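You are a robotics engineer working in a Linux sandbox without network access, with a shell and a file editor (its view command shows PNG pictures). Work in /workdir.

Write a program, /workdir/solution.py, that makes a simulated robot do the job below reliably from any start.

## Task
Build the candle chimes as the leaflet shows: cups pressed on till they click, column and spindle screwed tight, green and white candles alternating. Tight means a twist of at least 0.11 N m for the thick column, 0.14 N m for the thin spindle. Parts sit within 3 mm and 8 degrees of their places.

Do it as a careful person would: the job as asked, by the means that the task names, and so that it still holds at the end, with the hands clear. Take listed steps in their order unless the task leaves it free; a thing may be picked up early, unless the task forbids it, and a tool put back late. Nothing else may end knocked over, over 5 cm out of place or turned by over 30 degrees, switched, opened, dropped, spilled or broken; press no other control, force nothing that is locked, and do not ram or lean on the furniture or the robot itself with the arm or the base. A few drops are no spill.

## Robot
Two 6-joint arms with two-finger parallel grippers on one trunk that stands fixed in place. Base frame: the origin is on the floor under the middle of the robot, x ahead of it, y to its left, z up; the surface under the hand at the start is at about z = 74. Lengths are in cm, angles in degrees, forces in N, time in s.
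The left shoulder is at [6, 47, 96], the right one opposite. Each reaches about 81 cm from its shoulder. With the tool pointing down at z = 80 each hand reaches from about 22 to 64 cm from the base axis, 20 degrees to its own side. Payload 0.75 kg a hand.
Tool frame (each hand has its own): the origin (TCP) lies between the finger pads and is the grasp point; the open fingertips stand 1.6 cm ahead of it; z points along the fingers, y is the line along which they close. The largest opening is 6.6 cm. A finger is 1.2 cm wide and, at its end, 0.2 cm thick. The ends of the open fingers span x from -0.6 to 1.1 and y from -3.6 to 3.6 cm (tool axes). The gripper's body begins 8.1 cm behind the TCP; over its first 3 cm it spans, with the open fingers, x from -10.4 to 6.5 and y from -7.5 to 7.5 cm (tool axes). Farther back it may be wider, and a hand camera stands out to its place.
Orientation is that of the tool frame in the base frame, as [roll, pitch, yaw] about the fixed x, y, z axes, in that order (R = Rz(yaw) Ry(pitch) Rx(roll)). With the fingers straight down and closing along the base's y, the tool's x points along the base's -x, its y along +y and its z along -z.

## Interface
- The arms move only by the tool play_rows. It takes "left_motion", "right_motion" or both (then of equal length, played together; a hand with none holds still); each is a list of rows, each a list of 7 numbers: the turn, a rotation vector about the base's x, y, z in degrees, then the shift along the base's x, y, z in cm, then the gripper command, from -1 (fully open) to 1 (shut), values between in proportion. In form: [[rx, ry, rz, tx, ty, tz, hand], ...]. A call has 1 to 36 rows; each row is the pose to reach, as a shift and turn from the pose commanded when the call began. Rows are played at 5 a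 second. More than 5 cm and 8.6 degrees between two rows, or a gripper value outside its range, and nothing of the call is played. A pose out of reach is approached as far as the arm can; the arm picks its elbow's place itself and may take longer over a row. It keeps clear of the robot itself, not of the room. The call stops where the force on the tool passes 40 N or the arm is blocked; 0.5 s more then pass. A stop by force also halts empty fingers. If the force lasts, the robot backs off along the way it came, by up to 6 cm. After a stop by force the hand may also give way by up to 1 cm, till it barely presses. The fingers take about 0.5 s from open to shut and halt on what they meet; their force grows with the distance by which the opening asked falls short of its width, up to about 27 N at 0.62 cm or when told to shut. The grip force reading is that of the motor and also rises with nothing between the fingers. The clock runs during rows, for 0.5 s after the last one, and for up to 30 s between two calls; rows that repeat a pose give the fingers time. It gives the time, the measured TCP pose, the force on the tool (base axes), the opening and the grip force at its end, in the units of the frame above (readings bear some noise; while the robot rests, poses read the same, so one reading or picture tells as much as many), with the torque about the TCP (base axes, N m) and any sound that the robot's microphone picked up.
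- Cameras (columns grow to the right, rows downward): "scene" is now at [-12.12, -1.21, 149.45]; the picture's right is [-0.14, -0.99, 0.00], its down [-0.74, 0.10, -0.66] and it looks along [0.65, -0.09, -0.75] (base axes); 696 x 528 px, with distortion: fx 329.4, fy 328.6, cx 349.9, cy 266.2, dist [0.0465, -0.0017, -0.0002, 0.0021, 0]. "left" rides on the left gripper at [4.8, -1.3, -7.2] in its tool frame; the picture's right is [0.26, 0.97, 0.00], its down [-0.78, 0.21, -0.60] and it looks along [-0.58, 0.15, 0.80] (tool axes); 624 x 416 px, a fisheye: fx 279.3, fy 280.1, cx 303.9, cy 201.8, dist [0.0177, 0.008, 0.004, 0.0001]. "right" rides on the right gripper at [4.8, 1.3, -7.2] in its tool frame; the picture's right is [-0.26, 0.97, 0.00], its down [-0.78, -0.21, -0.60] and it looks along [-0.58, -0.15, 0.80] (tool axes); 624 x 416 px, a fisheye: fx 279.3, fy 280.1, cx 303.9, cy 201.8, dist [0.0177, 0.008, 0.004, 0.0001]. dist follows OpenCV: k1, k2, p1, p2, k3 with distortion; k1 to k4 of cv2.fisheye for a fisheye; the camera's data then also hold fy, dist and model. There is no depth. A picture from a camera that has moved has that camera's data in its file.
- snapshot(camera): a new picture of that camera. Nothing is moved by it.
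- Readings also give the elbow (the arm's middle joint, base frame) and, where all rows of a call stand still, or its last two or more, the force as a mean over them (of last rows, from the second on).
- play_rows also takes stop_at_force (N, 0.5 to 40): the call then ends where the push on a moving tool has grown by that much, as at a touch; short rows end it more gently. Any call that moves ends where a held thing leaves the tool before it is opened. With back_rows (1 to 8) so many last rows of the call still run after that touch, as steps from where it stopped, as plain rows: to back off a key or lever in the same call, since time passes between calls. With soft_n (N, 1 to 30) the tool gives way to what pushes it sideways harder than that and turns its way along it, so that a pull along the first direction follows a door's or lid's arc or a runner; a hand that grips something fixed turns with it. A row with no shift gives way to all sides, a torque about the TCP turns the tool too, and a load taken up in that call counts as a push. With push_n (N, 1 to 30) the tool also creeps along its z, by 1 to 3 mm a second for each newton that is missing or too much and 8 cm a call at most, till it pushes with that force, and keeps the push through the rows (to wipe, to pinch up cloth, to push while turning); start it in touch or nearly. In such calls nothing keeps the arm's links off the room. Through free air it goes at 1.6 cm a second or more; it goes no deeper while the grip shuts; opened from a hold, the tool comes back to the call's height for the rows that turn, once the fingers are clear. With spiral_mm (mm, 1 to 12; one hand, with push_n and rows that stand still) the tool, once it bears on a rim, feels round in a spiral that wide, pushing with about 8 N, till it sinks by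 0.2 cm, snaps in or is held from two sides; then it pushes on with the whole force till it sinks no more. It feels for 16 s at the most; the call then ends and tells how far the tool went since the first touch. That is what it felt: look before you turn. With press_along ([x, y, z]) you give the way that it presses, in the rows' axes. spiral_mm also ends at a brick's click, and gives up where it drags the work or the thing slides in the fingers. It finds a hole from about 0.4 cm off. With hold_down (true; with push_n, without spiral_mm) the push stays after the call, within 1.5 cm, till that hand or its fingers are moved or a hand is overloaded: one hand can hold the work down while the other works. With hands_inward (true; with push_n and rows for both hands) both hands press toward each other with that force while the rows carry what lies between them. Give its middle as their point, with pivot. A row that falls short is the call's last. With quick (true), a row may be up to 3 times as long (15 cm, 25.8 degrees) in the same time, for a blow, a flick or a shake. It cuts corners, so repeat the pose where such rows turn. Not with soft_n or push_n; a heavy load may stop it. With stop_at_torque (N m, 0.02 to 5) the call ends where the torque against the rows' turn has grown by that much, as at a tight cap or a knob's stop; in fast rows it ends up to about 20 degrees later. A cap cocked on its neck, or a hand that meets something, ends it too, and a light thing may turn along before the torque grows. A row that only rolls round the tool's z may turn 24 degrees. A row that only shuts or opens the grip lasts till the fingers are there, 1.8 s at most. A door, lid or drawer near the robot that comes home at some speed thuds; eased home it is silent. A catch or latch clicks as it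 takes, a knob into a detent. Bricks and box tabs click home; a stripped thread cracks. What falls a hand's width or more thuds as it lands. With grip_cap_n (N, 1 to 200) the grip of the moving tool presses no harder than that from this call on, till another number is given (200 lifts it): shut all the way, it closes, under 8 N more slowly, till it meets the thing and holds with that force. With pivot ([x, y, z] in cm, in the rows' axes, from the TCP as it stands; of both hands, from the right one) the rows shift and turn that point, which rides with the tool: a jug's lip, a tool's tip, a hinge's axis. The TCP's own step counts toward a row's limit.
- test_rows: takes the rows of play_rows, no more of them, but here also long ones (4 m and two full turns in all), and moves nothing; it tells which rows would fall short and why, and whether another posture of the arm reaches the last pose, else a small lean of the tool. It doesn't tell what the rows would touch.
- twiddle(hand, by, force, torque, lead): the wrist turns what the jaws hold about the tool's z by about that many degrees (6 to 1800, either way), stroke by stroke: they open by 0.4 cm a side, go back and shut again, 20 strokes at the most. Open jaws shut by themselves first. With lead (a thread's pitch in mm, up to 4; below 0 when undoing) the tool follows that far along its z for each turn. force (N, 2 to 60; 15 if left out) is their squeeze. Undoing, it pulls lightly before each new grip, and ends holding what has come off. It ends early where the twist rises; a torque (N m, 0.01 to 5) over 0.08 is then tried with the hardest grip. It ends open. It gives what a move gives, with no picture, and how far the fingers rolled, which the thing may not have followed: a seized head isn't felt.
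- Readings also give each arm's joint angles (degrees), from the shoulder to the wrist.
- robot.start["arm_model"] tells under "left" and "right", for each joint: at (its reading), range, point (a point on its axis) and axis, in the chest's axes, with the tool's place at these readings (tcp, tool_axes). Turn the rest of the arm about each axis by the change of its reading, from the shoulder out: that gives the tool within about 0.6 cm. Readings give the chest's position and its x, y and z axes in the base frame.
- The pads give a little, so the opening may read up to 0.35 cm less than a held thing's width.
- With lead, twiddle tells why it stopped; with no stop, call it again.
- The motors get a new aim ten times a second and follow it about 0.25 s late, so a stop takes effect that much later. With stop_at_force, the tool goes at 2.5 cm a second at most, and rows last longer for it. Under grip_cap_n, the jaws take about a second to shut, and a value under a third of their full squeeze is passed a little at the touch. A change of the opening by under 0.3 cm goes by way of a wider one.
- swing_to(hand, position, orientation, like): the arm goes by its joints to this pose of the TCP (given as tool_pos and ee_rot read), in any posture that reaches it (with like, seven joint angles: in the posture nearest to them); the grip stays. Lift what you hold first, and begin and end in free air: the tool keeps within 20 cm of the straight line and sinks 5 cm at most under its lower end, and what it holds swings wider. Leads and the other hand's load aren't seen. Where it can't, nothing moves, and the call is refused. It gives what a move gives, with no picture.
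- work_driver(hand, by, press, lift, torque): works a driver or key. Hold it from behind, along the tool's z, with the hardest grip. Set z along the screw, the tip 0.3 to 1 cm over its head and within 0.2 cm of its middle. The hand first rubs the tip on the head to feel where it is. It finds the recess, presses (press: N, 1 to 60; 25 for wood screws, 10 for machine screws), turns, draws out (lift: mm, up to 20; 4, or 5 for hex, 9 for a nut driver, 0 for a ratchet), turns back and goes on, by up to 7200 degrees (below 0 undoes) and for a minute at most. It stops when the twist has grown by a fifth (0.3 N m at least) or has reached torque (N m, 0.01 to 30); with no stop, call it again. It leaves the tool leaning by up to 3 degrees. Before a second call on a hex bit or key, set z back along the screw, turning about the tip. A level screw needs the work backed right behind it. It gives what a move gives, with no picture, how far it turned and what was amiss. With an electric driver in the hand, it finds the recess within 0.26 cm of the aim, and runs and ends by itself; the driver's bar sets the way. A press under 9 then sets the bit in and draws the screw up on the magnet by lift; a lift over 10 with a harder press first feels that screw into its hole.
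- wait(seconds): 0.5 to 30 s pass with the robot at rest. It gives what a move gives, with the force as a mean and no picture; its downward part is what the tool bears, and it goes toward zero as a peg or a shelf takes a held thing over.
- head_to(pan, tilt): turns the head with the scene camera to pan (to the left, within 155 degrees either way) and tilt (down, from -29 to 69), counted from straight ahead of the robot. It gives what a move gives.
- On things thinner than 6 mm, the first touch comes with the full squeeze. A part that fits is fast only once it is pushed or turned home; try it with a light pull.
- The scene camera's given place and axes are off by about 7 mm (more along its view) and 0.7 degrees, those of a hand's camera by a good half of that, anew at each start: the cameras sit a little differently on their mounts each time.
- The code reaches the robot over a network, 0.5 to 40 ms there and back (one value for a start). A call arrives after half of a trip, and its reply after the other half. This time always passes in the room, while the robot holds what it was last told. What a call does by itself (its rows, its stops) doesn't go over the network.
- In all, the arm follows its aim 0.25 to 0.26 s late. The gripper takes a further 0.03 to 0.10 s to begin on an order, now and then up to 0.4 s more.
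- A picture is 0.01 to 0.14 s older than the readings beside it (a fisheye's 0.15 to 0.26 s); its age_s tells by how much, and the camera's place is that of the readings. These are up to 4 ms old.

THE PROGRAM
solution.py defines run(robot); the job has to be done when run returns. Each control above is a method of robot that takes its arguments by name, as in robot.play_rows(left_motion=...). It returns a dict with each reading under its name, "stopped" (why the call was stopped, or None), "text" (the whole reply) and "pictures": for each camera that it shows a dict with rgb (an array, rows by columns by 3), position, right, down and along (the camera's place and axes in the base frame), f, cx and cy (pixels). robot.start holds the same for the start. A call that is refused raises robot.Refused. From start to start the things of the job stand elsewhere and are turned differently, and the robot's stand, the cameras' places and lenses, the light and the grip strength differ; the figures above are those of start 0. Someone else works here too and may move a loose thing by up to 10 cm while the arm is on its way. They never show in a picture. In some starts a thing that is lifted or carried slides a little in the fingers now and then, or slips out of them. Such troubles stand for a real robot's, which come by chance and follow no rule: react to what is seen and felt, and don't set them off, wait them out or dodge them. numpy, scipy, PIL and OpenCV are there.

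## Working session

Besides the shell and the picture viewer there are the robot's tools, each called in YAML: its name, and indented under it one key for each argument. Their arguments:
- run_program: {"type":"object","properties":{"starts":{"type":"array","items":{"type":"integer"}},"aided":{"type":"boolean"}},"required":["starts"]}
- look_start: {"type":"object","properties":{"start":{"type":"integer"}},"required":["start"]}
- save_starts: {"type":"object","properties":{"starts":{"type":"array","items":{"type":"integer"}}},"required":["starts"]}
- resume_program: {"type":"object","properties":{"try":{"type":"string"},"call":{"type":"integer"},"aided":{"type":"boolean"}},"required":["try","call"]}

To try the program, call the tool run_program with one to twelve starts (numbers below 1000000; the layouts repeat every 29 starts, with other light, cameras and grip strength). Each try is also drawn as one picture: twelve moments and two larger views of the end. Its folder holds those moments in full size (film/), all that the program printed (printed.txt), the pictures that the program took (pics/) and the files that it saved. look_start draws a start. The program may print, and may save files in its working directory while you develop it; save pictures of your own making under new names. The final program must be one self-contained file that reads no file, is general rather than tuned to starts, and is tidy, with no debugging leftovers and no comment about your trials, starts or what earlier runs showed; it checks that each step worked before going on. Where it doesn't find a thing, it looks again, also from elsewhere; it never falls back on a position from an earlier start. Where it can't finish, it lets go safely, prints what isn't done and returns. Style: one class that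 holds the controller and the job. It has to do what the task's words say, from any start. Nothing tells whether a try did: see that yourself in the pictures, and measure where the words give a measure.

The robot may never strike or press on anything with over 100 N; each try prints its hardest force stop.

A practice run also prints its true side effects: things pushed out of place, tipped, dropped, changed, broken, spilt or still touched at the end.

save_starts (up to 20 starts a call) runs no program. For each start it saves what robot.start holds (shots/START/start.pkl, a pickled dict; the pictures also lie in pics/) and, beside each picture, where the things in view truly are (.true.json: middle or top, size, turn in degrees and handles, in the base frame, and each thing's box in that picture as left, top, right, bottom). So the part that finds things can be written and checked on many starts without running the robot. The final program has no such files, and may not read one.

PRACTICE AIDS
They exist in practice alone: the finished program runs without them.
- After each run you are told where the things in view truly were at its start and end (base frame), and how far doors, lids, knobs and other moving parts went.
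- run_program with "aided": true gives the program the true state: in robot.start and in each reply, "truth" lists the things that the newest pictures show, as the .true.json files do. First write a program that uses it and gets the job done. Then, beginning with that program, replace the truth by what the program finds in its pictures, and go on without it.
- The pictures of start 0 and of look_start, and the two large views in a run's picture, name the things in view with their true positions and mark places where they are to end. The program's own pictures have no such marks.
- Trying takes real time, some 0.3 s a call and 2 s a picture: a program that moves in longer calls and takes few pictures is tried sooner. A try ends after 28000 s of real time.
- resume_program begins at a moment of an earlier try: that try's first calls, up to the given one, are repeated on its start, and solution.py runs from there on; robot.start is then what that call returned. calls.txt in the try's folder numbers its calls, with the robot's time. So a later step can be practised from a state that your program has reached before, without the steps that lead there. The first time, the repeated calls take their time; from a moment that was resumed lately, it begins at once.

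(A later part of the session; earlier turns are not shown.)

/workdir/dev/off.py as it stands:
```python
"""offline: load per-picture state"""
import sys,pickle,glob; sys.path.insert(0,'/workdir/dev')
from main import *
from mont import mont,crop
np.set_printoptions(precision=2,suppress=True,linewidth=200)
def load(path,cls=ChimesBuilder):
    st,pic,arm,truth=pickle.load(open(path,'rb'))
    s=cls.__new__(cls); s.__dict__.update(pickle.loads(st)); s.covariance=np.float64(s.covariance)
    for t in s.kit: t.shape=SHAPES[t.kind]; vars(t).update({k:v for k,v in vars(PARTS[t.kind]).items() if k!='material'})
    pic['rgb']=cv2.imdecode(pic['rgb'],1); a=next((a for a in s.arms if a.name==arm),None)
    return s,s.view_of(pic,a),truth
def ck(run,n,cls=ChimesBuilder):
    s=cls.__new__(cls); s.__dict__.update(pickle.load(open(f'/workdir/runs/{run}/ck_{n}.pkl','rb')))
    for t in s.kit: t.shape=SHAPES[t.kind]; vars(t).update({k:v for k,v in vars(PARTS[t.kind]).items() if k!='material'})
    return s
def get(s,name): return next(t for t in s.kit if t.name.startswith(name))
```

```bash
cd /workdir; cat src/f_job.py
```

```text
    # ---- Handling parts ----

    @staticmethod
    def new_seat(kind, parent, shift, turns=None, material=None):
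        """A place for a part on another or on the table, with a penalty for each turn about it."""
        seat = SimpleNamespace(kind=kind, parent=parent, local=pose(shift), material=material,
                               turns=turns or dict.fromkeys(ALL_ROUND, 0), entry=0, tilt=55)
        if parent:
            seat.entry, seat.tilt = PARTS[kind].entry, PARTS[kind].tilt
        seat.threaded = bool(parent and PARTS[kind].torque)
        return seat

    def occupant(self, seat):
        return next((thing for thing in self.kit if thing.seat is seat), None)

    def offset(self, thing, seat):
        """A thing's pose in the axes of a seat."""
        return inverse(self.where(seat)) @ self.where(thing)

    def headroom(self, thing, tool):
        """How far a tool has to rise for its fingertips to be above a thing."""
        return self.cloud(thing)[:, 2].max() + 0.2 - fingertips(tool, 3)[:, 2].min()

    @staticmethod
    def is_fast(thing):
        return bool(thing.seat) and thing.kind in ("cup", "column", "bar", "spindle")

    def unsettle(self, thing, amount):
        """A thing may have moved by about so many cm, in the ways that are open to it."""
        yaw = 10 * (thing.period > 0)
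        if thing.parent in self.arms:
            ways = [10, 20, yaw, 0.8, 0.5, 0.8]
        elif self.is_fast(thing):
            ways = [0, 0, yaw, 0, 0, 0]
        elif thing.seat:
            ways = [5, 5, 3 * yaw, 0.2, 0.2, 0.3]
        elif lean(self.where(thing)) > 4 or thing.parent:
            ways = [6, 6, 10, 1, 1, 0.3]
        else:
            ways = [0, 0, yaw, 1, 1, 0]
        self.loosen(thing, np.multiply(ways, amount))

    def jolt(self, amount):
        """The foot may have slid by about so many cm, and what can turn on it may have turned."""
        self.loosen(self.foot, [0, 0, 18 * amount, amount, amount, 0])
        for thing in self.kit:
            if thing.seat and thing.period and not (thing.kind == "bar" and self.riders(thing)):
                self.loosen(thing, [0.5, 0.5, 4, 0, 0, 0])
                thing.turned = True

    def confirm(self, arm, *things):
        """Looks, and makes sure that these things are where they should be, or close by."""
        view = self.observe(arm)
        for thing in things:
            for item in reversed(list(self.lineage(thing))):
                if thing in view.seen or item in view.seen:
                    continue
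                fit, hinted = self.look_around(view, item), item.parent is arm or item.seat
                item.sure = (not fit or fit.good or fit.edges.share < 0.25 or self.is_fast(item)
                             or bool(hinted) and fit.score > 0.27)
                if not item.sure:
                    if not hinted:
                        self.lose(item)
                    raise RuntimeError(f"{item.name} is not where it was")

    def look_around(self, view, thing):
        """Fits a thing that may have moved; its pose is changed only on clear evidence."""
        before = self.covariance.copy(), thing.local
        self.unsettle(thing, 0.7)
        if thing.parent in self.arms or thing.period:
            self.examine(view, thing)
        solid, others = self.with_riders(view, thing)
        fit = self.match(view, thing, solid, self.where(thing), others)
        if fit and fit.good and (fit.edges.share > 0.3 or fit.score > 0.52):
            return self.learn(view, fit)
        self.covariance, thing.local = before
        return fit

    def take(self, arm, thing, grasp):
        """Shuts the fingers on a thing."""
        def goal(lift):
            return raised(self.where(thing) @ grasp.pose, lift)

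        def look(amount):
            self.unsettle(thing, amount)
            thing.turned = thing.turned or self.is_lying(thing)
            self.confirm(arm, thing)
            if np.linalg.norm(twist_between(planned, goal(0)) / [8, 8, 8, 1, 1, 1]) > 1.4:
                raise RuntimeError(f"{thing.name} has shifted")

        planned = goal(0)
        headroom = self.headroom(thing, planned)
        arm.opening = grasp.width + 1.6
        self.travel(arm, goal(headroom + 2.5))
        look(0.15)
        if np.linalg.norm(twist_between(self.where(arm), goal(0))[3:5]) > 0.3:
            self.settle(arm, goal(headroom + 1), 0.3)
        self.line(arm, goal(0.8), 1.5, rest=1)
        look(0.03)
        low = fingertips(planned, grasp.width)[:, 2].min() < TABLE + 0.4
        arm.opening = grasp.width + (1.1 if low else 1.6)
        self.settle(arm, goal(0), 0.1 if thing.torque else 0.13, pace=0.4, upright=0.9 if low else 0.5)
        if low and self.reading[arm.name + "_force"][2] > 11:
            self.rise(arm, 0.1)
        self.shut(arm, thing, grasp)
        self.attach(thing, arm, self.where(thing), np.zeros(6))
        self.unsettle(thing, 0.15)

    def shut(self, arm, thing, grasp):
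        if abs(self.grip(arm, 0) - grasp.width) > min(0.5, 0.6 * grasp.width):
            self.grip(arm, grasp.width + 1.6)
            self.unsettle(thing, 0.7)
            thing.sure = False
            raise RuntimeError(f"the fingers have missed {thing.name}")

    def pick(self, arm, thing, grasp):
        """Takes a thing, draws it out of its holder and measures how it sits in the fingers."""
        depth = thing.parent.shape.bounds[1, 2] if thing.parent else max(1, thing.entry - 0.7)
        self.take(arm, thing, grasp)
        self.rise(arm, depth + 1.5, 0.8)
        self.confirm(arm, thing)

    def let_go(self, arm, thing, parent, place):
        """Takes most of the push off a thing and opens the fingers as far as there is room."""
        width, tool = self.opening(arm), self.where(arm)
        points = off_axis(place, self.obstacles(thing))
        points = points[points[:, 2] > fingertips(tool, width)[:, 2].min() + 0.1]
        self.attach(thing, parent, place, np.zeros(6))
        if thing.tight:
            # The grip is eased first, so that the wrist cannot undo the thread as it unwinds.
            arm.opening = width + 0.45
            self.play(arm, [arm.aim])
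        self.play(arm, [0.4 * arm.aim + 0.6 * self.holding_aim(arm)])
        self.grip(arm, width + (1.6 if self.clearance(arm, tool, width + 1.6, points) > 0.6 else 0.9))

    def misfit(self, arm, thing, seat, amount):
        """Looks how far a held thing is beside and above a seat; both may have moved a little."""
        self.unsettle(thing, amount)
        for item in self.lineage(seat.parent):
            self.unsettle(item, amount / 3)
        self.confirm(arm, thing, seat.parent)
        x, y, z = self.offset(thing, seat)[:3, 3]
        return np.hypot(x, y), z

    def lower(self, arm, thing, seat):
        """Brings a held thing down onto a seat; False if this grip does not allow that."""
        def goal(lift):
            return self.where(seat) @ pose(trial + EZ * lift, EZ * turn) @ inverse(thing.local)

        def look(amount):
            self.misfit(arm, thing, seat, amount)
            if np.linalg.norm(twist_between(planned, goal(0)) / [7, 7, 20, 3, 3, 3]) > 1:
                raise RuntimeError(f"{thing.name} or its seat has shifted")

        grasp = SimpleNamespace(pose=inverse(thing.local), width=self.opening(arm))
        effort, turn = self.best_turn(arm, grasp, seat, self.obstacles(thing), {})
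        if effort == np.inf or lean(thing.local) < 175 - seat.tilt or not self.is_firm(thing, grasp, seat):
            return False
        # After two misses it is tried a little beside the seat's middle, each time on another side.
        trial = spin(EZ, 137 * thing.misses)[:3, 0] * 0.14 * (thing.misses > 1)
        if seat.threaded:
            turn += arm.side * self.joints_for(arm, goal(0))[5] + 155
        planned = goal(0)
        self.travel(arm, goal(seat.entry + 2))
        look(0.15)
        if seat.parent is None:
            self.line(arm, goal(-0.15), 0.4, free=False)
            return True
        self.settle(arm, goal(seat.entry + 0.7), 0.2, 3)
        look(0.03)
        self.settle(arm, goal(seat.entry + 0.5), 0.1, 4)
        if self.press(arm, thing, seat, goal):
            return True
        thing.misses += 1
        self.rise(arm, seat.entry + 1 - self.offset(thing, seat)[2, 3], 0.6)
        self.jolt(0.1)
        self.misfit(arm, thing, seat, 0.15)
        if thing.misses % 3 == 2:
            self.jolt(0.5)
            self.visit(self.middle(seat.parent))
        raise RuntimeError(f"{thing.name} has not gone onto its seat")

    def press(self, arm, thing, seat, goal):
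        """Pushes a held thing home in stages, each only if it has entered; tells if it got there."""
        clicks = self.clicks
        stages = [seat.entry - depth for depth in (0.9, 1.8) if seat.entry > 1.3 * depth]
        stages += [-thing.push - more for more in (0, 0.5, 0.9)]
        for count, stage in enumerate(stages):
            self.line(arm, goal(stage), 0.5 if seat.entry - stage > 4 else 0.3, free=False)
            if thing.kind == "cup" and self.clicks > clicks:
                return True
            aside, above = self.misfit(arm, thing, seat, 0.08)
            if seat.threaded:
                return aside < 0.17 and above < seat.entry + 0.1
            # The wheel gives way under a striker that stands on its rim.
            entered = 0.3 if thing.kind != "striker" else 1.1 if count else 0.4
            if aside > 0.4 or above > seat.entry - entered or lean(self.offset(thing, seat)) > 8:
                return False
            if thing.kind != "cup" and above < (0.45 if stage == stages[-1] else 0.25) and stage <= 0:
                return True
        return False

    def screw(self, arm, thing, seat):
        """Runs a part down its thread, stroke by stroke, and then twists it tight."""
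        grasp, snug = next(self.grasps(thing, (0,))), False
        height = self.offset(thing, seat)[2, 3]
        for _ in range(16):
            self.attach(thing, seat.parent, raised(self.where(seat), height), np.zeros(6))
            thing.seat = seat
            if snug:
                twist = self.tighten(arm)
                thing.tight, snug = twist > thing.torque, twist > 0.05
            else:
                snug = not all(self.roll(arm, angle, stop_at_torque=0.09) and self.twist(arm) < 0.08
                               for angle in (0, 163) if angle > arm.side * arm.aim[5])
            if self.opening(arm) < 1:
                self.jolt(1)
                self.foot.sure = thing.tight = False
                raise RuntimeError(f"{thing.name} has left the fingers")
            if thing.tight:
                return
            self.let_go(arm, thing, seat.parent, raised(self.where(thing), -min(0.09, height)))
            arm.opening = 4.6
            self.roll(arm, -163)
            self.loosen(thing, [0.5, 0.5, 0, 0.02, 0.02, 0.06])
            self.jolt(0.3)
            self.confirm(arm, self.foot, thing)
            height, yaw = self.offset(thing, seat)[2, 3], heading(-self.where(arm)[:2, 0])
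            point = self.where(thing)[:3, 3] + EZ * grasp.pose[2, 3]
            self.settle(arm, downward(point, yaw) @ pose(-EX * (0.27 if snug else 0.13)), 0.1, 4)
            self.shut(arm, thing, grasp)
        raise LookupError(f"{thing.name} does not come tight")

    def twist(self, arm):
        """The clockwise torque that the hand puts on a thing, with the wrist's friction taken off."""
        return -self.read_pose(arm)[:3, 2] @ self.reading[arm.name + "_ft_torque"] - WRIST_FRICTION

    def tighten(self, arm):
        """Twists on in small steps and gives the greatest twist felt.

        A stop on torque would not do here: the wrist springs back from it and undoes the thread.
        """
        greatest = 0
        for _ in range(12):
            self.roll(arm, arm.side * arm.aim[5] + 7)
            greatest = max(greatest, self.twist(arm))
            if greatest > TIGHT or self.opening(arm) < 1.85:
                break
        return greatest

    def leave(self, arm, thing, seat):
        """Lets go of a thing on its seat, draws back and looks at it."""
        local, clicks = self.offset(thing, seat), self.clicks
        shift = local[:3, 3] * (0 if seat.parent else [1, 1, 0])
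        place = self.where(seat) @ pose(shift, EZ * heading(local[:2, 0]) * (thing.period > 0))
        self.let_go(arm, thing, seat.parent, place)
        if seat.parent:
            thing.seat = seat
            self.loosen(thing, np.multiply([1.5, 1.5, 0, 0.06, 0.06, 0.15], 1 - 0.6 * self.is_fast(thing)))
            self.jolt(0.25 if thing.torque else 0.05)
        else:
            self.tie(thing, self.dependence(arm, place[:3, 3]) * np.c_[[0, 0, thing.period > 0, 1, 1, 0]])
            self.unsettle(thing, 0.2)
        self.rise(arm, self.headroom(thing, self.where(arm)) + 1.5, 1.2)
        if thing.kind == "cup" and self.clicks < clicks:
            self.unseat(thing)
        self.confirm(arm, thing)

    def unseat(self, thing):
        self.attach(thing, None, self.where(thing), [2, 2, 2, 0.1, 0.1, 0.1])
        thing.seat = None

    def sits_well(self, thing):
        local, middle = self.offset(thing, thing.seat), EZ * thing.shape.middle[2]
        return np.linalg.norm(carry(local, middle) - middle) < 0.3 and lean(local) < 8

    def put_down(self, arm, *seats):
        """Leaves what a hand holds on a free part of the table, standing if that can be done."""
        thing = self.load(arm)
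        seats = [*seats, *(seat for _, seat in self.table_seats(thing, [arm], arm))]
        for seat in seats:
            if thing.sure and thing.kind != "striker" and self.lower(arm, thing, seat):
                self.leave(arm, thing, seat)
                return
        tool = self.laying_pose(arm, thing, seats)
        self.travel(arm, raised(tool, 5))
        self.line(arm, tool, 0.5, free=False, stop_at_force=18)
        self.let_go(arm, thing, None, self.where(thing))
        self.lose(thing)
        self.rise(arm, thing.shape.radius + 4)

    def shift(self, thing, picks, next_arm):
        """Moves a thing to a free part of the table, upright if it can; tells if there was a way."""
        arms = [arm for arm in self.arms if any(way[1] is arm and way[0] < picks[0][0] + 1 for way in picks)]
        ways = [(*self.best_way(thing, picks, seat), penalty, [seat])
                for penalty, seat in self.table_seats(thing, arms, next_arm) if thing.kind != "striker"]
        if self.is_lying(thing):
            ways.append((*min(picks, key=lambda way: way[0] + way[2].tilt / 6), 12, []))
        effort, arm, grasp, _, seats = min(ways, key=lambda way: way[0] + way[3], default=[np.inf] * 5)
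        if effort == np.inf:
            return next_arm is not picks[0][1] and self.shift(thing, picks, picks[0][1])
        self.pick(arm, thing, grasp)
        self.put_down(arm, *seats)
        return True

    # ---- The steps of the leaflet ----

    def take_stock(self, seat=None):
        """Frees the hands of all but a part for this seat, and makes sure of everything in doubt."""
        for arm in self.arms:
            thing = self.load(arm)
            if thing and not (thing.sure and seat and self.suits(thing, seat)):
                self.put_down(arm)
        self.find_all()

    @staticmethod
    def suits(thing, seat):
        return thing.kind == seat.kind and seat.material in (None, thing.material) and not thing.seat

    def place_foot(self):
        """One move toward having the foot where both arms can work on it; True once it is there."""
        foot = self.foot
        self.take_stock()
        self.work_place = self.choose_work_place()
        way = self.work_place - self.where(foot)[:3, 3]
        if np.linalg.norm(way) > 1.5 and foot.relays < 3:
            screwing = min(self.arms, key=lambda arm: self.span(arm, self.work_place))
            for thing in self.in_the_way(self.work_place):
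                picks = self.picks(thing)
                if picks and self.shift(thing, picks, screwing if thing.torque else picks[0][1]):
                    return False
            points = self.obstacles(foot, *self.riders(foot))
            places = [pose(way * share) @ self.where(foot) for share in np.linspace(0.2, 1, 5)]
            options = [(effort + sum(self.effort(arm, place @ grasp.pose, 2, 3, points) for place in places) / 3,
                        arm, grasp) for effort, arm, grasp in self.picks(foot)]
            effort, arm, grasp = min(options, key=lambda option: option[0], default=[np.inf] * 3)
            if effort < np.inf:
                self.slide(arm, grasp, way)
                return False
        self.work_place = None
        return True

    def slide(self, arm, grasp, way):
        """Draws the foot over the table by its stud."""
        foot = self.foot
        self.take(arm, foot, grasp)
        self.line(arm, pose(way + 0.8 * unit(way) - 0.2 * EZ) @ self.where(arm), 0.8, free=False)
        foot.relays += 1
        self.let_go(arm, foot, None, resting(foot.shape, self.middle(foot), heading(self.where(foot)[:2, 0])))
        self.unsettle(foot, 0.5)
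        foot.sure = False
        self.rise(arm, 7)
        self.observe(arm)

    def prepare(self, seat):
        """Chooses a part, arm and grasp for a seat; None if it first had to move something."""
        self.take_stock()
        spot = self.where(seat)[:3, 3]
        things = sorted((thing for thing in self.things if self.suits(thing, seat)),
                        key=lambda thing: (-thing.relays, np.linalg.norm(self.middle(thing) - spot)))
        for thing in things:
            picks = self.picks(thing)
            effort, arm, grasp = self.best_way(thing, picks, seat)
            if picks and effort > picks[0][0] + 3 and thing.relays < 7 and self.relay(thing, picks, seat, effort):
                thing.relays += 1
                return None
            if effort < np.inf:
                return arm, thing, grasp
        self.make_room(things)
        return None

    def relay(self, thing, picks, seat, effort):
        """Moves a part to where it can be gripped better, if that beats the direct way's effort."""
        if thing.kind == "striker":
            return effort == np.inf and self.is_lying(thing) and self.shift(thing, picks, picks[0][1])
        any_pick = [(grasp.penalty, arm, grasp) for grasp in self.grasps(thing) for arm in self.arms]
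        least, next_arm, _ = self.best_way(thing, any_pick, seat)
        detour = 3 + 5 * thing.relays + 4 * (thing.kind == "candle")
        worth_it = self.is_lying(thing) or effort > picks[0][0] + least + detour
        return worth_it and least < np.inf and self.shift(thing, picks, next_arm)

    def make_room(self, things):
        """No hand can bring one of these parts: looks at them anew, or moves a neighbour away."""
        things[0].misses += 1
        if things[0].misses % 3 == 1:
            self.lose(things[0])
            return
        neighbours = [(np.linalg.norm(self.middle(item) - self.middle(thing)), item) for thing in things
                      for item in self.things if item.entry and not item.parent and item not in things]
        for distance, item in sorted(neighbours, key=lambda pair: pair[0]):
            if distance < 14 and item.relays < 2 and (picks := self.picks(item)):
                item.relays += 1
                if self.shift(item, picks, picks[0][1]):
                    return
        raise LookupError(f"no hand can bring {things[0].name} to its seat")

    def fill(self, seat):
        """One move toward having a part on a seat."""
        self.take_stock(seat)
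        arm = next((arm for arm in self.arms if self.load(arm)), None)
        thing = self.occupant(seat)
        if thing:
            effort, arm, grasp = self.best_way(thing, self.picks(thing), seat)
            if effort == np.inf:
                raise LookupError(f"no hand can get at {thing.name}")
            self.take(arm, thing, grasp)
        else:
            if not arm:
                if not (plan := self.prepare(seat)):
                    return
                self.pick(*plan)
                arm = plan[0]
            thing = self.load(arm)
            if not (self.suits(thing, seat) and self.lower(arm, thing, seat)):
                self.put_down(arm)
                return
        if seat.threaded:
            self.screw(arm, thing, seat)
        self.leave(arm, thing, seat)

    def is_done(self, seat):
        thing = self.occupant(seat)
        return thing and (thing.tight or not seat.threaded)

    def fill_seats(self):
        """One move toward having a part on each seat so far; True once they all sit well."""
        for seat in self.seats:
            thing = self.occupant(seat)
            if thing and thing.sure and not (self.is_fast(thing) or self.riders(thing) or self.sits_well(thing)):
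                self.unseat(thing)
            if not self.is_done(seat):
                self.fill(seat)
                return False
        certain = all(self.occupant(seat).sure for seat in self.seats)
        self.take_stock()
        return certain

    def square_bar(self, bar, spindle):
        """Pushes the clamped bar round with two open fingers till it lies between the cups.

        It is only ever pushed clockwise, which cannot undo a thread.
        """
        def surplus():
            return (heading(self.offset(bar, bar.seat)[:2, 0]) + 7) % 90 - 7

        self.take_stock()
        if surplus() < 6 or bar.relays > 5:
            return True
        bar.relays += 1
        arm = min(self.arms, key=lambda arm: self.span(arm, self.middle(bar)) + 2 * (arm.parked > 0))
        tool = min((downward(self.where(bar)[:3, 3], heading(self.where(bar)[:2, 0]) + turn)
                    @ pose((-0.3, 0, -1.6)) for turn in (-30, 150)),
                   key=lambda tool: abs(arm.side * self.joints_for(arm, tool)[5] + 65))
        arm.opening = 5.4
        self.travel(arm, raised(tool, 11))
        self.settle(arm, raised(tool, 2), 0.25, pace=1.5)
        self.settle(arm, tool, 0.1, pace=0.5)
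        self.grip(arm, arm.opening)
        slack = 24
        for _ in range(4):
            self.roll(arm, arm.side * arm.aim[5] + surplus() + slack, stop_at_torque=0.45)
            self.jolt(0.2)
            self.foot.turned = True
            self.confirm(arm, self.foot, bar)
            slack = 0
            if surplus() < 3.5:
                break
        self.roll(arm, arm.side * arm.aim[5] - 20)
        self.rise(arm, self.headroom(spindle, self.where(arm)) + 1.5)
        self.jolt(0.05)
        self.confirm(arm, self.foot, bar)
        return False

    def persist(self, step, *arguments):
        """Repeats a step until it is done, drawing back after each mishap."""
        for _ in range(16):
            try:
                if step(*arguments):
                    return
            except (RuntimeError, self.robot.Refused) as mishap:
                print(f"Trying again: {mishap}.")
                self.draw_back()
        raise LookupError("too many mishaps")

    def draw_back(self):
        """Opens and raises a hand that is at work and carries nothing."""
        for arm in self.arms:
            if not arm.parked and not self.load(arm):
                self.grip(arm, arm.opening or self.opening(arm) + 1.6)
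                self.rise(arm, 3)

    def mount(self, kind, parent, shift, turns=None, material=None):
        seat = self.new_seat(kind, parent, shift, turns, material)
        self.seats.append(seat)
        self.persist(self.fill_seats)
        return self.occupant(seat)

    def build(self):
        foot = self.foot
        crosswise = {turn: 1.5 * abs(np.cos(np.radians(turn))) ** 0.3 for turn in ALL_ROUND}
        self.persist(self.survey)
        self.persist(self.place_foot)
        pegs = [carry(spin(EZ, angle), [PEG_RADIUS, 0, 0.8]) for angle in range(45, 360, 90)]
        side = min(self.arms, key=lambda arm: arm.parked).side
        cups = [self.mount("cup", foot, peg)
                for peg in sorted(pegs, key=lambda peg: side * carry(self.where(foot), peg)[1])]
        # Once the column stands, the foot cannot be drawn by its stud, nor can a hand reach across it.
        self.persist(self.place_foot)
        self.persist(self.prepare, self.new_seat("spindle", foot, EZ * 8.2))
        column = self.mount("column", foot, EZ * 1.4)
        # The bar is to lie between the cups, in the direction that leaves most room for the candles.
        # It is laid on a little short of that, since the spindle draws it along as it comes tight.
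        toward = heading(carry(inverse(self.where(column)), self.arms[0].shoulder[:3, 3]))
        bar = self.mount("bar", column, EZ * 6.2, {
            turn + BAR_LEAD: 3 * np.sin(np.radians(turn - toward)) ** 2 for turn in range(0, 360, 90)})
        spindle = self.mount("spindle", column, EZ * 6.8)
        self.persist(self.square_bar, bar, spindle)
        for x in (-PIN_RADIUS, PIN_RADIUS):
            self.mount("bell", bar, (x, 0, 0.6))
        for cup in cups:
            angle = heading(carry(inverse(self.where(bar)), self.middle(cup)))
            self.mount("candle", cup, EZ * 1.3, material="green" if angle % 180 < 90 else "white")
        wheel = self.mount("wheel", spindle, EZ * 6.4, {
            turn + heading(bar.local[:2, 0]): penalty for turn, penalty in crosswise.items()})
        for x in (-EYELET_RADIUS, EYELET_RADIUS):
            self.mount("striker", wheel, (x, 0, -5.3), crosswise)
        for thing in self.kit:
            thing.sure = thing.sure and (not thing.seat or self.is_fast(thing))
        self.persist(self.fill_seats)

    def clear_hands(self):
        self.draw_back()
        for arm in sorted(self.arms, key=lambda arm: arm.parked):
            if self.load(arm):
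                self.put_down(arm)
            self.park(arm)
        return True

    def work(self):
        """Does the whole job; where it cannot, it leaves things safe and says what is missing."""
        for phase in (self.build, lambda: self.persist(self.clear_hands)):
            try:
                phase()
            except (LookupError, self.robot.Refused) as trouble:
                print(f"Cannot go on: {trouble}.")
        undone = [thing.name for thing in self.kit
                  if thing.entry and not (thing.seat and self.is_done(thing.seat))]
        print(f"Not done: {', '.join(undone)}." if undone else "The chimes are built.")


def run(robot):
    ChimesBuilder(robot).work()
```

```bash
cd /workdir; nproc; cat dev/bellset.py; cat dev/lg.sh; cat dev/run.py; cat dev/harness.py
```

```text
2
from off import *
import main,random,time
random.seed(2); out=[]
runs=sorted(glob.glob('/workdir/runs/03[27]_*')+glob.glob('/workdir/runs/04*')+glob.glob('/workdir/runs/039_*'))[int(sys.argv[1])::2]
for run in runs:
    F=sorted(glob.glob(run+'/ov/*.pkl')); F=[f for f in F if int(f[-8:-4])<430]; random.shuffle(F); k=0
    for p in F:
        if k>=16: break
        try: s,v,tr=load(p)
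        except Exception: continue
        if not v.arm or v.pose[2,3]<88 or s.load(v.arm) or s.table is None or s.opening(v.arm)<4.7: continue
        k+=1
        for t in s.kit: t.turned=False
        B=[np.array(t['centre']) for t in tr or [] if t['name']=='bell']
        B+= [s.middle(t) for t in s.things if t.kind=='bell' and t.sure and run[-2:] not in('52','50','31')]
        for t in s.things:
            if t.kind=='bell' and not t.seat: t.found=False
        for t in s.things:
            if np.linalg.norm(s.middle(t)-v.pose[:3,3])<38: s.check(v,t,False)
        cover=lambda solid,place: 1-cv2.dilate(silhouette(v,solid,place),np.ones((3,3)))
        seen=((MAP_POINTS[...,:2]>s.table[0]-[10*(s.table[0,0]<25),0])&(MAP_POINTS[...,:2]<s.table[1])).all(2)*cover(SHAPES['plate'],np.eye(4))
        for a in s.screens(v): seen=seen*cover(*a)
        maps=table_maps(v,seen); sh=SHAPES['bell']; others=s.screens(v)+[(SHAPES['plate'],np.eye(4))]
        for place in sightings(v,sh,maps['steel'],maps['seen'],[(0,0)]):
            mt,place=overlap(v,sh,place,maps['steel'],maps['seen'],3)
            f=fit_shape(v,sh,place,np.diag([.5,.5,.1,.7,.7,.15])**2,others)
            if not f: continue
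            m=carry(f.pose,sh.middle); d=min([np.linalg.norm((m-b)[:2]) for b in B],default=99)
            c=project(v,m[None])[0]; P=project(v,carry(f.pose,f.edges.points[f.edges.rim])); r=np.linalg.norm(P-c,axis=1).max()
            im=cv2.resize(cv2.getRectSubPix(v.rgb,(int(4*r),)*2,tuple(map(float,c))),(48,48))
            gap=np.linalg.norm(s.cloud(*s.things)-m,axis=1).min()
            out.append(dict(run=run[-11:],n=p[-8:-4],d=d,mt=mt,sc=f.score,sh=f.edges.share,dist=np.linalg.norm(m-v.pose[:3,3]),gap=gap,im=im,m=m,
               inner=sample(v.rgb,np.concatenate([c+(P-c)*q for q in(.2,.4,.6,.8)])[None])[0],outer=sample(v.rgb,np.concatenate([c+(P-c)*q for q in(1.5,1.9)])[None])[0]))
pickle.dump(out,open(f'/tmp/bell{sys.argv[1]}.pkl','wb')); print(len(out),sum(o['d']<1.5 for o in out))
# lg.sh run from to [pattern]
awk -v a=$2 -v b=$3 '$1+0>=a && $1+0<=b' /workdir/runs/$1*/log.txt | grep -E "${4:-##|>>}" | sed -E 's/ +/ /g; s/\[ /[/g' | cut -c1-${5:-190}
from harness import *
import traceback
class R(Dev):
    def note_(s,*a):
        log(s.robot.n,'##',*a,'t=%.0f'%s.reading['time'])
    def persist(s,step,*a):
        s.__dict__.setdefault('done',0); k=s.k; s.k+=1
        if k<s.done: return
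        try: super().persist(step,*a)
        except (IndexError,KeyError): print(traceback.format_exc()); raise
        s.done+=1; tag=s.seats[-1].kind if step.__name__=='fill_seats' else step.__name__; s.ckpt(tag)
        s.brief.append('%d:%s'%(s.robot.n,tag))
        if s.k==s.stop: raise KeyboardInterrupt
    def mount(s,*a,**k):
        s.km+=1
        if s.km>len(s.seats): return super().mount(*a,**k)
        s.persist(s.fill_seats); return s.occupant(s.seats[s.km-1])
    def sight(s,v):
        t0=time.process_time(); b=[t.name for t in s.kit if t.found]; super().sight(v); new=[t for t in s.kit if t.found and t.name not in b]
        if new or time.process_time()-t0>.2: s.note_('sight %.0fs'%(time.process_time()-t0),' '.join('%s%s%.0f'%(t.kind,s.middle(t)[:2].round(),lean(s.where(t))) for t in new))
    def lose(s,t): s.note_('lose',s.cmp(t)); super().lose(t)
    def unseat(s,t): say('unseat',t.name); s.note_('unseat',s.cmp(t)); super().unseat(t)
    def take(s,arm,t,g):
        s.ckpt('take'); s.note_('take',arm.name,t.name,'tilt',g.tilt,'w',g.width,s.joints_for(arm,s.where(t)@g.pose)); super().take(arm,t,g); s.note_('taken',s.reading[arm.name+'_opening'],twist_between(inverse(g.pose),t.local)); s.g=g
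    def pick(s,arm,t,g):
        super().pick(arm,t,g); s.note_('picked',s.reading[arm.name+'_opening'],twist_between(inverse(g.pose),t.local))
    def lower(s,arm,t,seat):
        s.note_('lower',t.name,'on',seat.parent.name if seat.parent else seat.local[:2,3]); r=super().lower(arm,t,seat); s.note_('lowered',r,s.offset(t,seat)[:3,3],'F',s.reading[arm.name+'_force'],s.read_joints(arm)); return r
    def misfit(s,arm,t,seat,a):
        r=super().misfit(arm,t,seat,a); log(s.robot.n,'  misfit',np.array(r),'lean %.0f'%lean(t.local),s.reading[arm.name+'_force']); return r
    def leave(s,arm,t,seat):
        r=super().leave(arm,t,seat); s.note_('left',s.offset(t,seat)[:3,3],s.cmp(t)); return r
    def yaws(s):
        T={t['name']:t['yaw'] for t in s.robot.truth or []}; return [T.get(x) for x in('chimes foot','thick column','bell bar','thin spindle')]
    def let_go(s,arm,t,*a):
        super().let_go(arm,t,*a)
        if t.tight: s.note_('released',s.yaws())
    def tighten(s,arm):
        r=super().tighten(arm); s.note_('tighten %.2f'%r); s.tw.append(round(float(r),2)); return r
    def roll(s,arm,a,**k):
        r=super().roll(arm,a,**k)
        if k or not arm.opening: s.note_('roll',*k.values(),r,'q6 %.0f'%s.read_joints(arm)[5],'tw %.2f'%s.twist(arm),s.reading[arm.name+'_opening'],s.yaws())
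        return r
    def settle(s,arm,goal,*a,**k):
        n=s.robot.n; super().settle(arm,goal,*a,**k); log(s.robot.n,'  settle',s.robot.n-n,twist_between(s.where(arm),goal))
def say(*a):
    log(CUR[0].robot.n,'##','SAY',*a); CUR.append(0)
    if len(CUR)<7 or not a[0].startswith('Try'): print(CUR[0].robot.n,*[x.replace('Trying again: ','')[:70] for x in a])
main.print=say; CUR=[]
def go(robot,ck=None,stop=None,limit=2000,cls=R):
    cv2.setNumThreads(1); s=cls(robot,ck); s.robot.limit=limit; CUR.append(s); s.k=s.km=0; s.stop=stop; s.brief=[]; s.tw=[]; s.robot.loud=False
    try: s.work()
    except KeyboardInterrupt: pass
    except Exception: print(s.robot.n,''.join(traceback.format_exc().splitlines(True)[-7:]))
    finally: print(' '.join(s.brief[-2:]),s.tw,'cpu %.0f'%time.process_time()); s.finish()
import sys,pickle,time,os,copy
sys.path.insert(0,'/workdir/dev')
import main
from main import *
np.set_printoptions(precision=2,suppress=True,linewidth=200)
KIND={'chimes foot':'foot','candle cup':'cup','bell':'bell','thick column':'column','thin spindle':'spindle','green chime candle':'candle','white chime candle':'candle','clover striker':'striker','fan wheel':'wheel','bell bar':'bar'}
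LOG=None
def log(*a):
    global LOG
    if LOG is None: LOG=open('log.txt','w')
    print(*a,file=LOG,flush=True)
class Spy:
    def __init__(s,r): s.r=r; s.start=r.start; s.Refused=r.Refused; s.n=0; s.truth=r.start.get('truth'); s.calls=[]; s.loud=True; s.limit=1e9
    def __getattr__(s,k):
        def f(**kw):
            r=getattr(s.r,k)(**kw); s.n+=1; s.truth=r.get('truth')
            s.calls.append((s.n,k,kw,{a:b for a,b in r.items() if a not in('pictures',)}))
            if r.get('time',0)>s.limit or os.path.exists('/workdir/STOP'): print('LIMIT'); raise KeyboardInterrupt
            e=[l for l in r['text'].split('\n') if not l.startswith(('time','left_','right_','chest','head','left joints','right joints','truth','taken','stops so far'))]
            if e:
                log(s.n,'  >>',e)
                if s.loud: print(s.n,'  >>',e)
            return r
        return f
class Dev(ChimesBuilder):
    def __init__(s,robot,ckpt=None):
        spy=Spy(robot); s.cur=None; os.makedirs('ov',exist_ok=True)
        if ckpt:
            d=pickle.load(open(ckpt,'rb')); spy.n=d.pop('n'); s.__dict__.update(d); s.robot=spy
            for t in s.kit: t.shape=SHAPES[t.kind]; vars(t).update({k:v for k,v in vars(PARTS[t.kind]).items() if k!='material'})
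        else: super().__init__(spy)
    def state(s):
        d={k:v for k,v in s.__dict__.items() if k not in('robot','cur')}; d['n']=s.robot.n
        sh=[t.shape for t in s.kit]
        for t in s.kit: t.shape=None
        b=pickle.dumps(d)
        for t,x in zip(s.kit,sh): t.shape=x
        return b
    def ckpt(s,tag=''):
        open(f'ck_{s.robot.n}.pkl','wb').write(s.state()); log('CKPT',s.robot.n,tag,s.reading['time'])
    def flush(s):
        if s.cur is not None: cv2.imwrite(f'ov/{s.cur.n:04d}.jpg',s.cur.ov[::-1,::-1,::-1] if s.cur.arm else s.cur.ov[...,::-1],[1,92])
        s.cur=None
    def view_of(s,picture,arm):
        s.flush(); v=super().view_of(picture,arm); v.n=s.robot.n; v.ov=cv2.resize(v.rgb,None,fx=2,fy=2,interpolation=cv2.INTER_CUBIC); s.cur=v
        cov=s.covariance; s.covariance=np.float32(cov)
        pickle.dump((s.state(),dict(picture,rgb=cv2.imencode('.png',picture['rgb'])[1]),arm and arm.name,s.robot.truth),open(f'ov/{v.n:04d}.pkl','wb')); s.covariance=cov
        return v
    def true(s,thing):
        m=carry(s.where(thing),thing.shape.middle)
        c=[t for t in (s.robot.truth or []) if KIND.get(t['name'])==thing.kind]
        return min(c,key=lambda t:np.linalg.norm(m-t['centre']),default=None)
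    def cmp(s,thing):
        W=s.where(thing); m=carry(W,thing.shape.middle); t=s.true(thing)
        return f"{thing.name} est {m} yaw {heading(W[:2,0]):.1f} lean {lean(W):.1f}"+(f" | true {t['centre']} {t['yaw']} {t['tilt']}" if t else '')
    def match(s,view,item,solid,place,*a,**k):
        f=super().match(view,item,solid,place,*a,**k)
        if f: f.item=item
        return f
    def learn(s,view,f):
        super().learn(view,f)
        if f:
            item=f.item
            for u in project(view,carry(s.where(item) if hasattr(item,'kind') and f.good else f.pose,f.edges.points)): cv2.circle(view.ov,(int(u[0]*2+1),int(u[1]*2+1)),1,(0,0,255) if f.good else (255,0,0),-1)
            log(view.n,'  fit','ok ' if f.good else 'BAD','sc %.2f sur %.1f vis %.2f d %.0f'%(f.score,f.surprise,f.edges.share,np.linalg.norm(f.pose[:3,3]-view.pose[:3,3])),f.twist,s.cmp(item) if hasattr(item,'kind') else 'finger')
        return f
    def finish(s):
        s.flush(); pickle.dump(s.robot.calls,open('calls.pkl','wb'))
```

View /workdir/m.png

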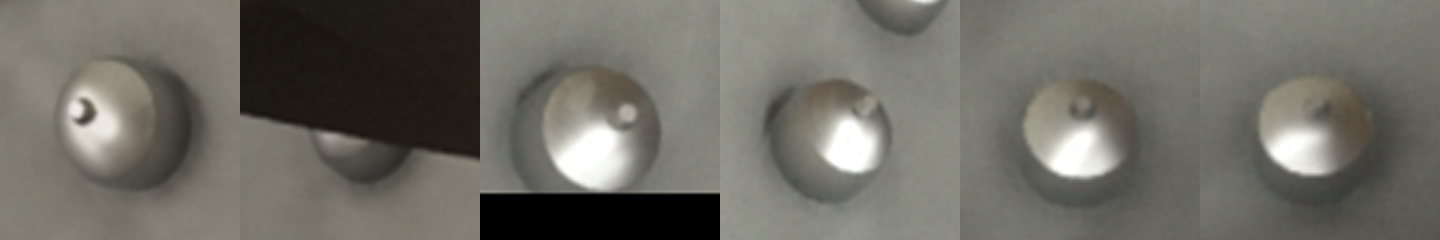

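```bash
cd /workdir; sed -n 215,345p src/a_head.py; sh dev/lg.sh 045_start69 0 200 'bell' 170 | head -40
```

```text
    slope = shoulder + elbow
    hand = 0.7 * (np.sin(slope) * np.cos(wrist) + np.cos(slope) * np.cos(roll) * np.sin(wrist))
    forearm = hand + 3.53 * np.sin(slope)
    return np.array([0, forearm + 6.18 * np.sin(shoulder + 0.196), forearm, 0, hand, 0])


def loft(rings, step=0.22):
    """A solid through rings of corners: points along its edges, and its convex slices."""
    rings = np.array(rings, float)
    nexts, corners = np.roll(rings, -1, 1), rings.shape[1]
    faces = unit(np.cross(nexts[1:] - rings[:-1], rings[1:] - nexts[:-1]))
    start, end, face_a, face_b = (np.concatenate(pair).reshape(-1, 3) for pair in (
        (rings[1:-1], rings[:-1]), (nexts[1:-1], rings[1:]),
        (faces[:-1], faces), (faces[1:], np.roll(faces, 1, 1))))
    count = np.maximum(1, np.round(np.linalg.norm(end - start, axis=1) / step)).astype(int)
    edge = np.repeat(np.arange(len(start)), count)
    along = ((end - start) / count[:, None])[edge]
    place = np.arange(len(edge)) - (np.cumsum(count) - count)[edge] + 0.5
    middles = rings.mean(1)
    axis = unit(np.cross(rings - middles[:, None], nexts - middles[:, None]).sum((0, 1)))
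    sides, slices = np.arange(16) * corners // 16, []
    rising = np.flatnonzero(np.diff(middles @ axis) > 0.01)
    for k in rising:
        normals = faces[k, sides]
        depth = (normals * (rings[k, sides] - middles[k])).sum(1) * (0.975 if corners > 4 else 1)
        slices.append(np.r_[np.c_[normals, normals @ middles[k] + depth - 0.03],
                            [[*axis, axis @ middles[k + 1] - 0.005],
                             [*-axis, -axis @ middles[k] - 0.005]]])
    return dict(points=start[edge] + along * place[:, None], along=along, face_a=face_a[edge],
                face_b=face_b[edge], slices=np.float32(slices).reshape(-1, 18, 4),
                corners=np.concatenate([rings[rising + k][:, sides] for k in (0, 1)], 1))


def lathe(profile, place=np.eye(4), corners=32, step=0.22):
    """A turned solid from (radius, height) pairs."""
    angle = np.arange(corners) * 2 * np.pi / corners
    return loft([carry(place, np.c_[r * np.cos(angle), r * np.sin(angle), np.full(corners, z)])
                 for r, z in profile], step)


def rod(radius, low, high, place, step=0.22):
    return lathe([(0, low), (radius, low), (radius, high), (0, high)], place, 16, step)


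def prism(sections, place=np.eye(4), step=0.22):
    """A solid through rectangles (z, least x, greatest x, least y, greatest y)."""
    rings = np.array([[[a, c, z], [b, c, z], [b, d, z], [a, d, z]] for z, a, b, c, d in sections])
    caps = np.repeat(rings.mean(1, keepdims=True), 4, 1)
    return loft(carry(place, np.r_[caps[:1], rings, caps[-1:]]), step)


def box(length, width, height, place=np.eye(4), step=0.4):
    return prism([(z, -length / 2, length / 2, -width / 2, width / 2) for z in (0, height)],
                 place, step)


def shape(*solids, contrast=5.0):
    """Joins solids; contrast is the change of colour per pixel that makes an edge half clear."""
    result = SimpleNamespace(**{key: np.concatenate([s[key] for s in solids]) for key in solids[0]})
    result.contrast = contrast
    points = result.points
    result.crease = (result.face_a * result.face_b).sum(1) < 0.89
    result.bounds = np.array([points.min(0), points.max(0)])
    result.middle = result.bounds.mean(0)
    result.radius = np.linalg.norm(points - result.middle, axis=1).max()
    result.cloud = points[np.unique(np.round(points / 0.6), axis=0, return_index=True)[1]]
    return result


def placed(solid, place):
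    """A shape moved to a pose, as a solid that can be joined to others."""
    turn = place[:3, :3].T
    normals = solid.slices[..., :3] @ turn
    slices = np.dstack([normals, solid.slices[..., 3] + normals @ place[:3, 3]])
    return dict(points=carry(place, solid.points), corners=carry(place, solid.corners),
                along=solid.along @ turn, face_a=solid.face_a @ turn, face_b=solid.face_b @ turn,
                slices=np.float32(slices))


def stable_rolls(solid):
    """The angles about its x axis at which a shape can rest on the table."""
    heights = [-carry(spin(EX, roll), solid.points - solid.middle)[:, 2].min()
               for roll in range(-2, 184, 2)]
    return [2 * k for k in range(91) if heights[k + 1] < min(heights[k], heights[k + 2])]


SHAPES = {
    "foot": shape(
        lathe([(0, 0), (8, 0), (8, 0.52), (7.8, 0.75), (1.6, 0.78)], corners=96, step=0.9),
        lathe([(1.7, 0.78), (1.6, 0.78), (1.22, 1.38), (0.27, 1.38), (0.27, 2.2), (0, 2.2)]),
        *[lathe([(0.24, 0.78), (0.24, 1.54), (0, 1.54)], spin(EZ, a) @ pose(EX * PEG_RADIUS), 16)
          for a in range(45, 360, 90)]),
    "cup": shape(lathe([(0, 0), (0.92, 0), (0.92, 0.72), (1.45, 1.18), (1.45, 1.28), (1.07, 1.28),
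                        (1.08, 2.8), (0.79, 2.8), (0.62, 2.6)])),
    "column": shape(lathe([(0, 0), (1.13, 0), (1.13, 1.06), (0.66, 1.69), (1.05, 2.5),
                           (1.05, 4.53), (0.61, 5.67), (1.1, 5.88), (1.1, 6.2), (0.29, 6.2),
                           (0.29, 7.45), (0.12, 7.6), (0, 7.6)])),
    "bar": shape(
        box(10.8, 1.79, 0.58, step=0.22), lathe([(0.6, 0.58), (0.38, 0.58), (0.38, 0)], corners=16),
        *[lathe([(0.5, 0.58), (0.27, 0.58), (0.27, 1.8), (0, 1.8)], pose(EX * x), 16)
          for x in (-PIN_RADIUS, PIN_RADIUS)]),
    "spindle": shape(lathe([(0, 0), (1.09, 0), (1.09, 1.98), (0.38, 2.6), (0.38, 6.1), (0.8, 6.1),
                            (0.8, 6.4), (0.25, 6.4), (0.25, 8.38), (0, 8.6)])),
    "bell": shape(lathe([(0, 0), (1.71, 0), (1.71, 0.85), (1.46, 1.48), (0.86, 1.96), (0.24, 2.14),
                         (0.34, 2.38), (0.19, 2.68), (0, 2.68)]), contrast=2.7),
    "candle": shape(lathe([(0, 0), (0.59, 0), (0.59, 5.6), (0.21, 6.2), (0, 6.2)])),
    "wheel": shape(
        lathe([(0, 0), (0.88, 0), (0.88, 3.4), (0.27, 3.4), (0.27, 3)]),
        rod(0.19, -6.2, 6.2, pose(EZ * 0.23, EY * 90), 0.4),
        *[lathe([(0, 0.03), (0.68, 0.03), (0.68, 0.89), (0.38, 0.89), (0.2, 0.7)], pose(EX * x), 16)
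          for x in (-EYELET_RADIUS, EYELET_RADIUS)],
        *[prism([(z, -0.04, 0.04, -y, y) for z, y in ((0.7, 0.25), (5.13, 1.4), (5.85, 0.59))],
                pose(EZ * 0.77, EZ * (22.5 + a)) @ spin(EX, 22.2) @ spin(EY, 90), 0.4)
          for a in range(0, 360, 45)]),
    "striker": shape(
        lathe([(0, 0), (0.18, 0), (0.18, 6.15), (0.59, 6.15), (0.59, 6.38), (0.18, 6.38),
               (0.18, 7.6)], corners=16),
        *[rod(0.61, -0.26, 0.26, pose((x, 0, z), EX * 90))
          for x, z in ((-0.62, 7.54), (0.62, 7.54), (0, 8.43))]),
    "rack": shape(box(18.2, 3.2, 1.87)),
    "block": shape(box(10.0, 4.0, 3.45)),
    "rest": shape(box(6.0, 1.0, 0.4), *[box(1.0, 4.0, 1.2, pose(EX * x)) for x in (-3.5, 3.5)]),
    "plate": shape(box(20, 200, PLATE_TOP - TABLE, pose((PLATE_EDGE - 10, 0, TABLE)), 10)),
    "finger": shape(prism(FINGER, step=0.15)),
    "thumb": shape(prism(FINGER[:, [0, 1, 2, 4, 3]] * [1, 1, 1, -1, -1], step=0.15)),
}


def project(view, points):
    """Pixels of points given in the base frame."""
    x, y, z = carry(inverse(view.pose), points).T
6 ## sight 5s foot[45. -4.]0 cup[30. 28.]0 cup[38. 9.]0 cup[60. 12.]0 cup[30. 8.]0 column[33. 16.]0 spindle[32. -11.]0 bell[30. 0.]0 bell[27. -6.]0 candle[47. 27.]0 candl
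8 fit ok sc 0.54 sur 0.6 vis 1.00 d 24 [0.02 -0.02 0.1 0.32 -0.39 -0.01] bell 1 est [30.61 -0.09 75.34] yaw 0.0 lean 0.0 | true [30.8, 0.2, 75.3] -106.0 0
10 fit ok sc 0.42 sur 0.4 vis 0.25 d 28 [-0.01 -0.07 -0.13 0.03 -0. -0.03] bell 1 est [30.77 -0.04 75.34] yaw 0.0 lean 0.0 | true [30.8, 0.2, 75.3] -106.0 0
10 fit ok sc 0.55 sur 0.7 vis 1.00 d 26 [-0.03 0.04 0.02 0.05 -0.15 0.2 ] bell 2 est [27.67 -6.52 75.34] yaw 0.0 lean 0.0 | true [27.8, -6.5, 75.3] 176.0 0
15 fit ok sc 0.44 sur 7.4 vis 0.90 d 22 [-0.13 -0. -0.1 -0.02 0.27 0.11] bell 1 est [30.85 0.31 75.34] yaw 0.0 lean 0.0 | true [30.8, 0.2, 75.3] -106.0 0
15 fit ok sc 0.74 sur 0.7 vis 1.00 d 26 [-0.02 0.01 0.01 0.06 0. 0.05] bell 2 est [27.83 -6.33 75.34] yaw 0.0 lean 0.0 | true [27.8, -6.5, 75.3] 176.0 0
17 fit BAD sc 0.19 sur 0.2 vis 0.65 d 20 [-0.02 0.01 -0.03 -0. 0.02 0.05] bell 1 est [30.99 0.19 75.34] yaw 0.0 lean 0.0 | true [30.8, 0.2, 75.3] -106.0 0
19 fit ok sc 0.85 sur 0.3 vis 0.32 d 31 [0.01 -0.01 -0.01 0.07 0.14 0.1 ] bell 2 est [27.97 -6.42 75.34] yaw 0.0 lean 0.0 | true [27.8, -6.5, 75.3] 176.0 0
19 fit BAD sc 0.33 sur 0.7 vis 1.00 d 26 [0.01 -0.03 -0.02 0.07 0.11 0.09] bell 1 est [31.09 0.14 75.33] yaw 0.0 lean 0.0 | true [30.8, 0.2, 75.3] -106.0 0
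25 fit ok sc 0.57 sur 0.2 vis 0.86 d 26 [-0.01 -0.01 -0. -0.01 0.07 0.07] bell 2 est [27.89 -6.4 75.34] yaw 0.0 lean 0.0 | true [27.8, -6.5, 75.3] 176.0 0
25 fit BAD sc 0.30 sur 9.5 vis 1.00 d 23 [-0.02 0. 0.02 -0.11 0.16 0.08] bell 1 est [31. 0.16 75.33] yaw 0.0 lean 0.0 | true [30.8, 0.2, 75.3] -106.0 0
27 fit ok sc 0.47 sur 0.2 vis 0.20 d 24 [-0. 0. 0.01 0.03 -0.06 -0.07] bell 2 est [27.88 -6.41 75.34] yaw 0.0 lean 0.0 | true [27.8, -6.5, 75.3] 176.0 0
27 fit BAD sc 0.17 sur 4.3 vis 1.00 d 23 [0.02 -0.01 0.01 -0.11 0.07 0.06] bell 1 est [31. 0.15 75.33] yaw 0.0 lean 0.0 | true [30.8, 0.2, 75.3] -106.0 0
27 ## lose bell 1 est [31. 0.15 75.33] yaw 0.0 lean 0.0 | true [30.8, 0.2, 75.3] -106.0 0 t=76
31 ## sight 0s bell[50. -30.]0 t=89
33 fit BAD sc 0.29 sur 9.1 vis 0.27 d 23 [0. -0.01 0.03 -0.35 1.62 -0. ] bell 1 est [49.41 -29.76 75.34] yaw 0.0 lean 0.0 | true [27.8, -6.5, 75.3] 176.0 0
35 fit BAD sc 0.37 sur 14.3 vis 0.16 d 23 [0.01 -0.01 0.07 -0.03 2.06 0. ] bell 1 est [49.4 -29.73 75.34] yaw 0.0 lean 0.0 | true [27.8, -6.5, 75.3] 176.0 0
35 ## lose bell 1 est [49.4 -29.73 75.34] yaw 0.0 lean 0.0 | true [27.8, -6.5, 75.3] 176.0 0 t=100
37 fit ok sc 0.56 sur 0.1 vis 1.00 d 27 [-0.02 -0.01 -0.01 -0.04 0.06 0.06] bell 2 est [27.84 -6.35 75.34] yaw 0.0 lean 0.0 | true [27.8, -6.5, 75.3] 176.0 0
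44 ## sight 0s bell[22. 13.]0 t=134
47 fit ok sc 0.72 sur 0.1 vis 1.00 d 37 [-0.01 -0.01 0. -0.04 0.14 0.09] bell 2 est [27.88 -6.38 75.34] yaw 0.0 lean 0.0 | true [27.8, -6.5, 75.3] 176.0 0
47 fit BAD sc 0.13 sur 4.0 vis 1.00 d 23 [-0. 0. 0.01 -0.99 -0.32 0.02] bell 1 est [22.26 13.17 75.34] yaw 0.0 lean 0.0 | true [30.8, 0.2, 75.3] -106.0 0
49 fit BAD sc 0.13 sur 5.5 vis 1.00 d 24 [0. 0. -0. 1.19 0.18 -0.01] bell 1 est [22.26 13.16 75.34] yaw 0.0 lean 0.0 | true [30.8, 0.2, 75.3] -106.0 0
49 ## lose bell 1 est [22.26 13.16 75.34] yaw 0.0 lean 0.0 | true [30.8, 0.2, 75.3] -106.0 0 t=145
52 fit ok sc 0.45 sur 0.8 vis 0.27 d 22 [0.04 0.04 -0.02 -0.02 0.04 -0.01] bell 2 est [27.83 -6.37 75.34] yaw 0.0 lean 0.0 | true [27.8, -6.5, 75.3] 176.0 0
59 fit ok sc 0.77 sur 0.1 vis 0.30 d 31 [-0.01 0. 0. 0.06 -0.04 0.06] bell 2 est [27.82 -6.36 75.34] yaw 0.0 lean 0.0 | true [27.8, -6.5, 75.3] 176.0 0
59 ## sight 1s bell[67. 7.]0 t=179
62 fit BAD sc 0.17 sur 0.7 vis 1.00 d 33 [0. 0.01 0. 0.08 0.41 -0.01] bell 1 est [66.62 6.86 75.34] yaw 0.0 lean 0.0 | true [30.8, 0.2, 75.3] -106.0 0
64 fit BAD sc 0.23 sur 9.1 vis 1.00 d 32 [-0.01 0.02 -0. -0.92 -1.3 0.04] bell 1 est [66.63 6.86 75.34] yaw 0.0 lean 0.0 | true [30.8, 0.2, 75.3] -106.0 0
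64 ## lose bell 1 est [66.63 6.86 75.34] yaw 0.0 lean 0.0 | true [30.8, 0.2, 75.3] -106.0 0 t=196
77 ## sight 1s bell[64. 4.]0 t=235
80 fit BAD sc 0.23 sur 6.5 vis 1.00 d 28 [-0.01 -0.02 -0.01 1.17 -0.61 -0.02] bell 1 est [63.73 4.48 75.34] yaw 0.0 lean 0.0 | true [30.8, 0.2, 75.3] -106.0 0
82 fit BAD sc 0.30 sur 5.2 vis 1.00 d 34 [-0. -0.03 -0.01 1.09 -0.11 0.05] bell 1 est [63.73 4.49 75.34] yaw 0.0 lean 0.0 | true [30.8, 0.2, 75.3] -106.0 0
82 ## lose bell 1 est [63.73 4.49 75.34] yaw 0.0 lean 0.0 | true [30.8, 0.2, 75.3] -106.0 0 t=254
89 ## sight 1s bell[65. -36.]0 t=273
91 fit BAD sc 0.12 sur 0.9 vis 1.00 d 26 [-0. 0.01 -0. -0.04 -0.47 -0. ] bell 1 est [65.13 -35.89 75.34] yaw 0.0 lean 0.0 | true [27.8, -6.5, 75.3] 176.0 0
93 fit BAD sc 0.09 sur 3.3 vis 1.00 d 26 [0.01 0. 0.01 0.35 0.84 -0. ] bell 1 est [65.13 -35.89 75.34] yaw 0.0 lean 0.0 | true [27.8, -6.5, 75.3] 176.0 0
93 ## lose bell 1 est [65.13 -35.89 75.34] yaw 0.0 lean 0.0 | true [27.8, -6.5, 75.3] 176.0 0 t=281
95 ## sight 1s bell[63. -34.]0 t=284
97 fit BAD sc 0.21 sur 3.6 vis 1.00 d 27 [0.01 0. 0. 0.46 0.85 -0.02] bell 1 est [62.84 -34.43 75.34] yaw 0.0 lean 0.0 | true [27.8, -6.5, 75.3] 176.0 0
```

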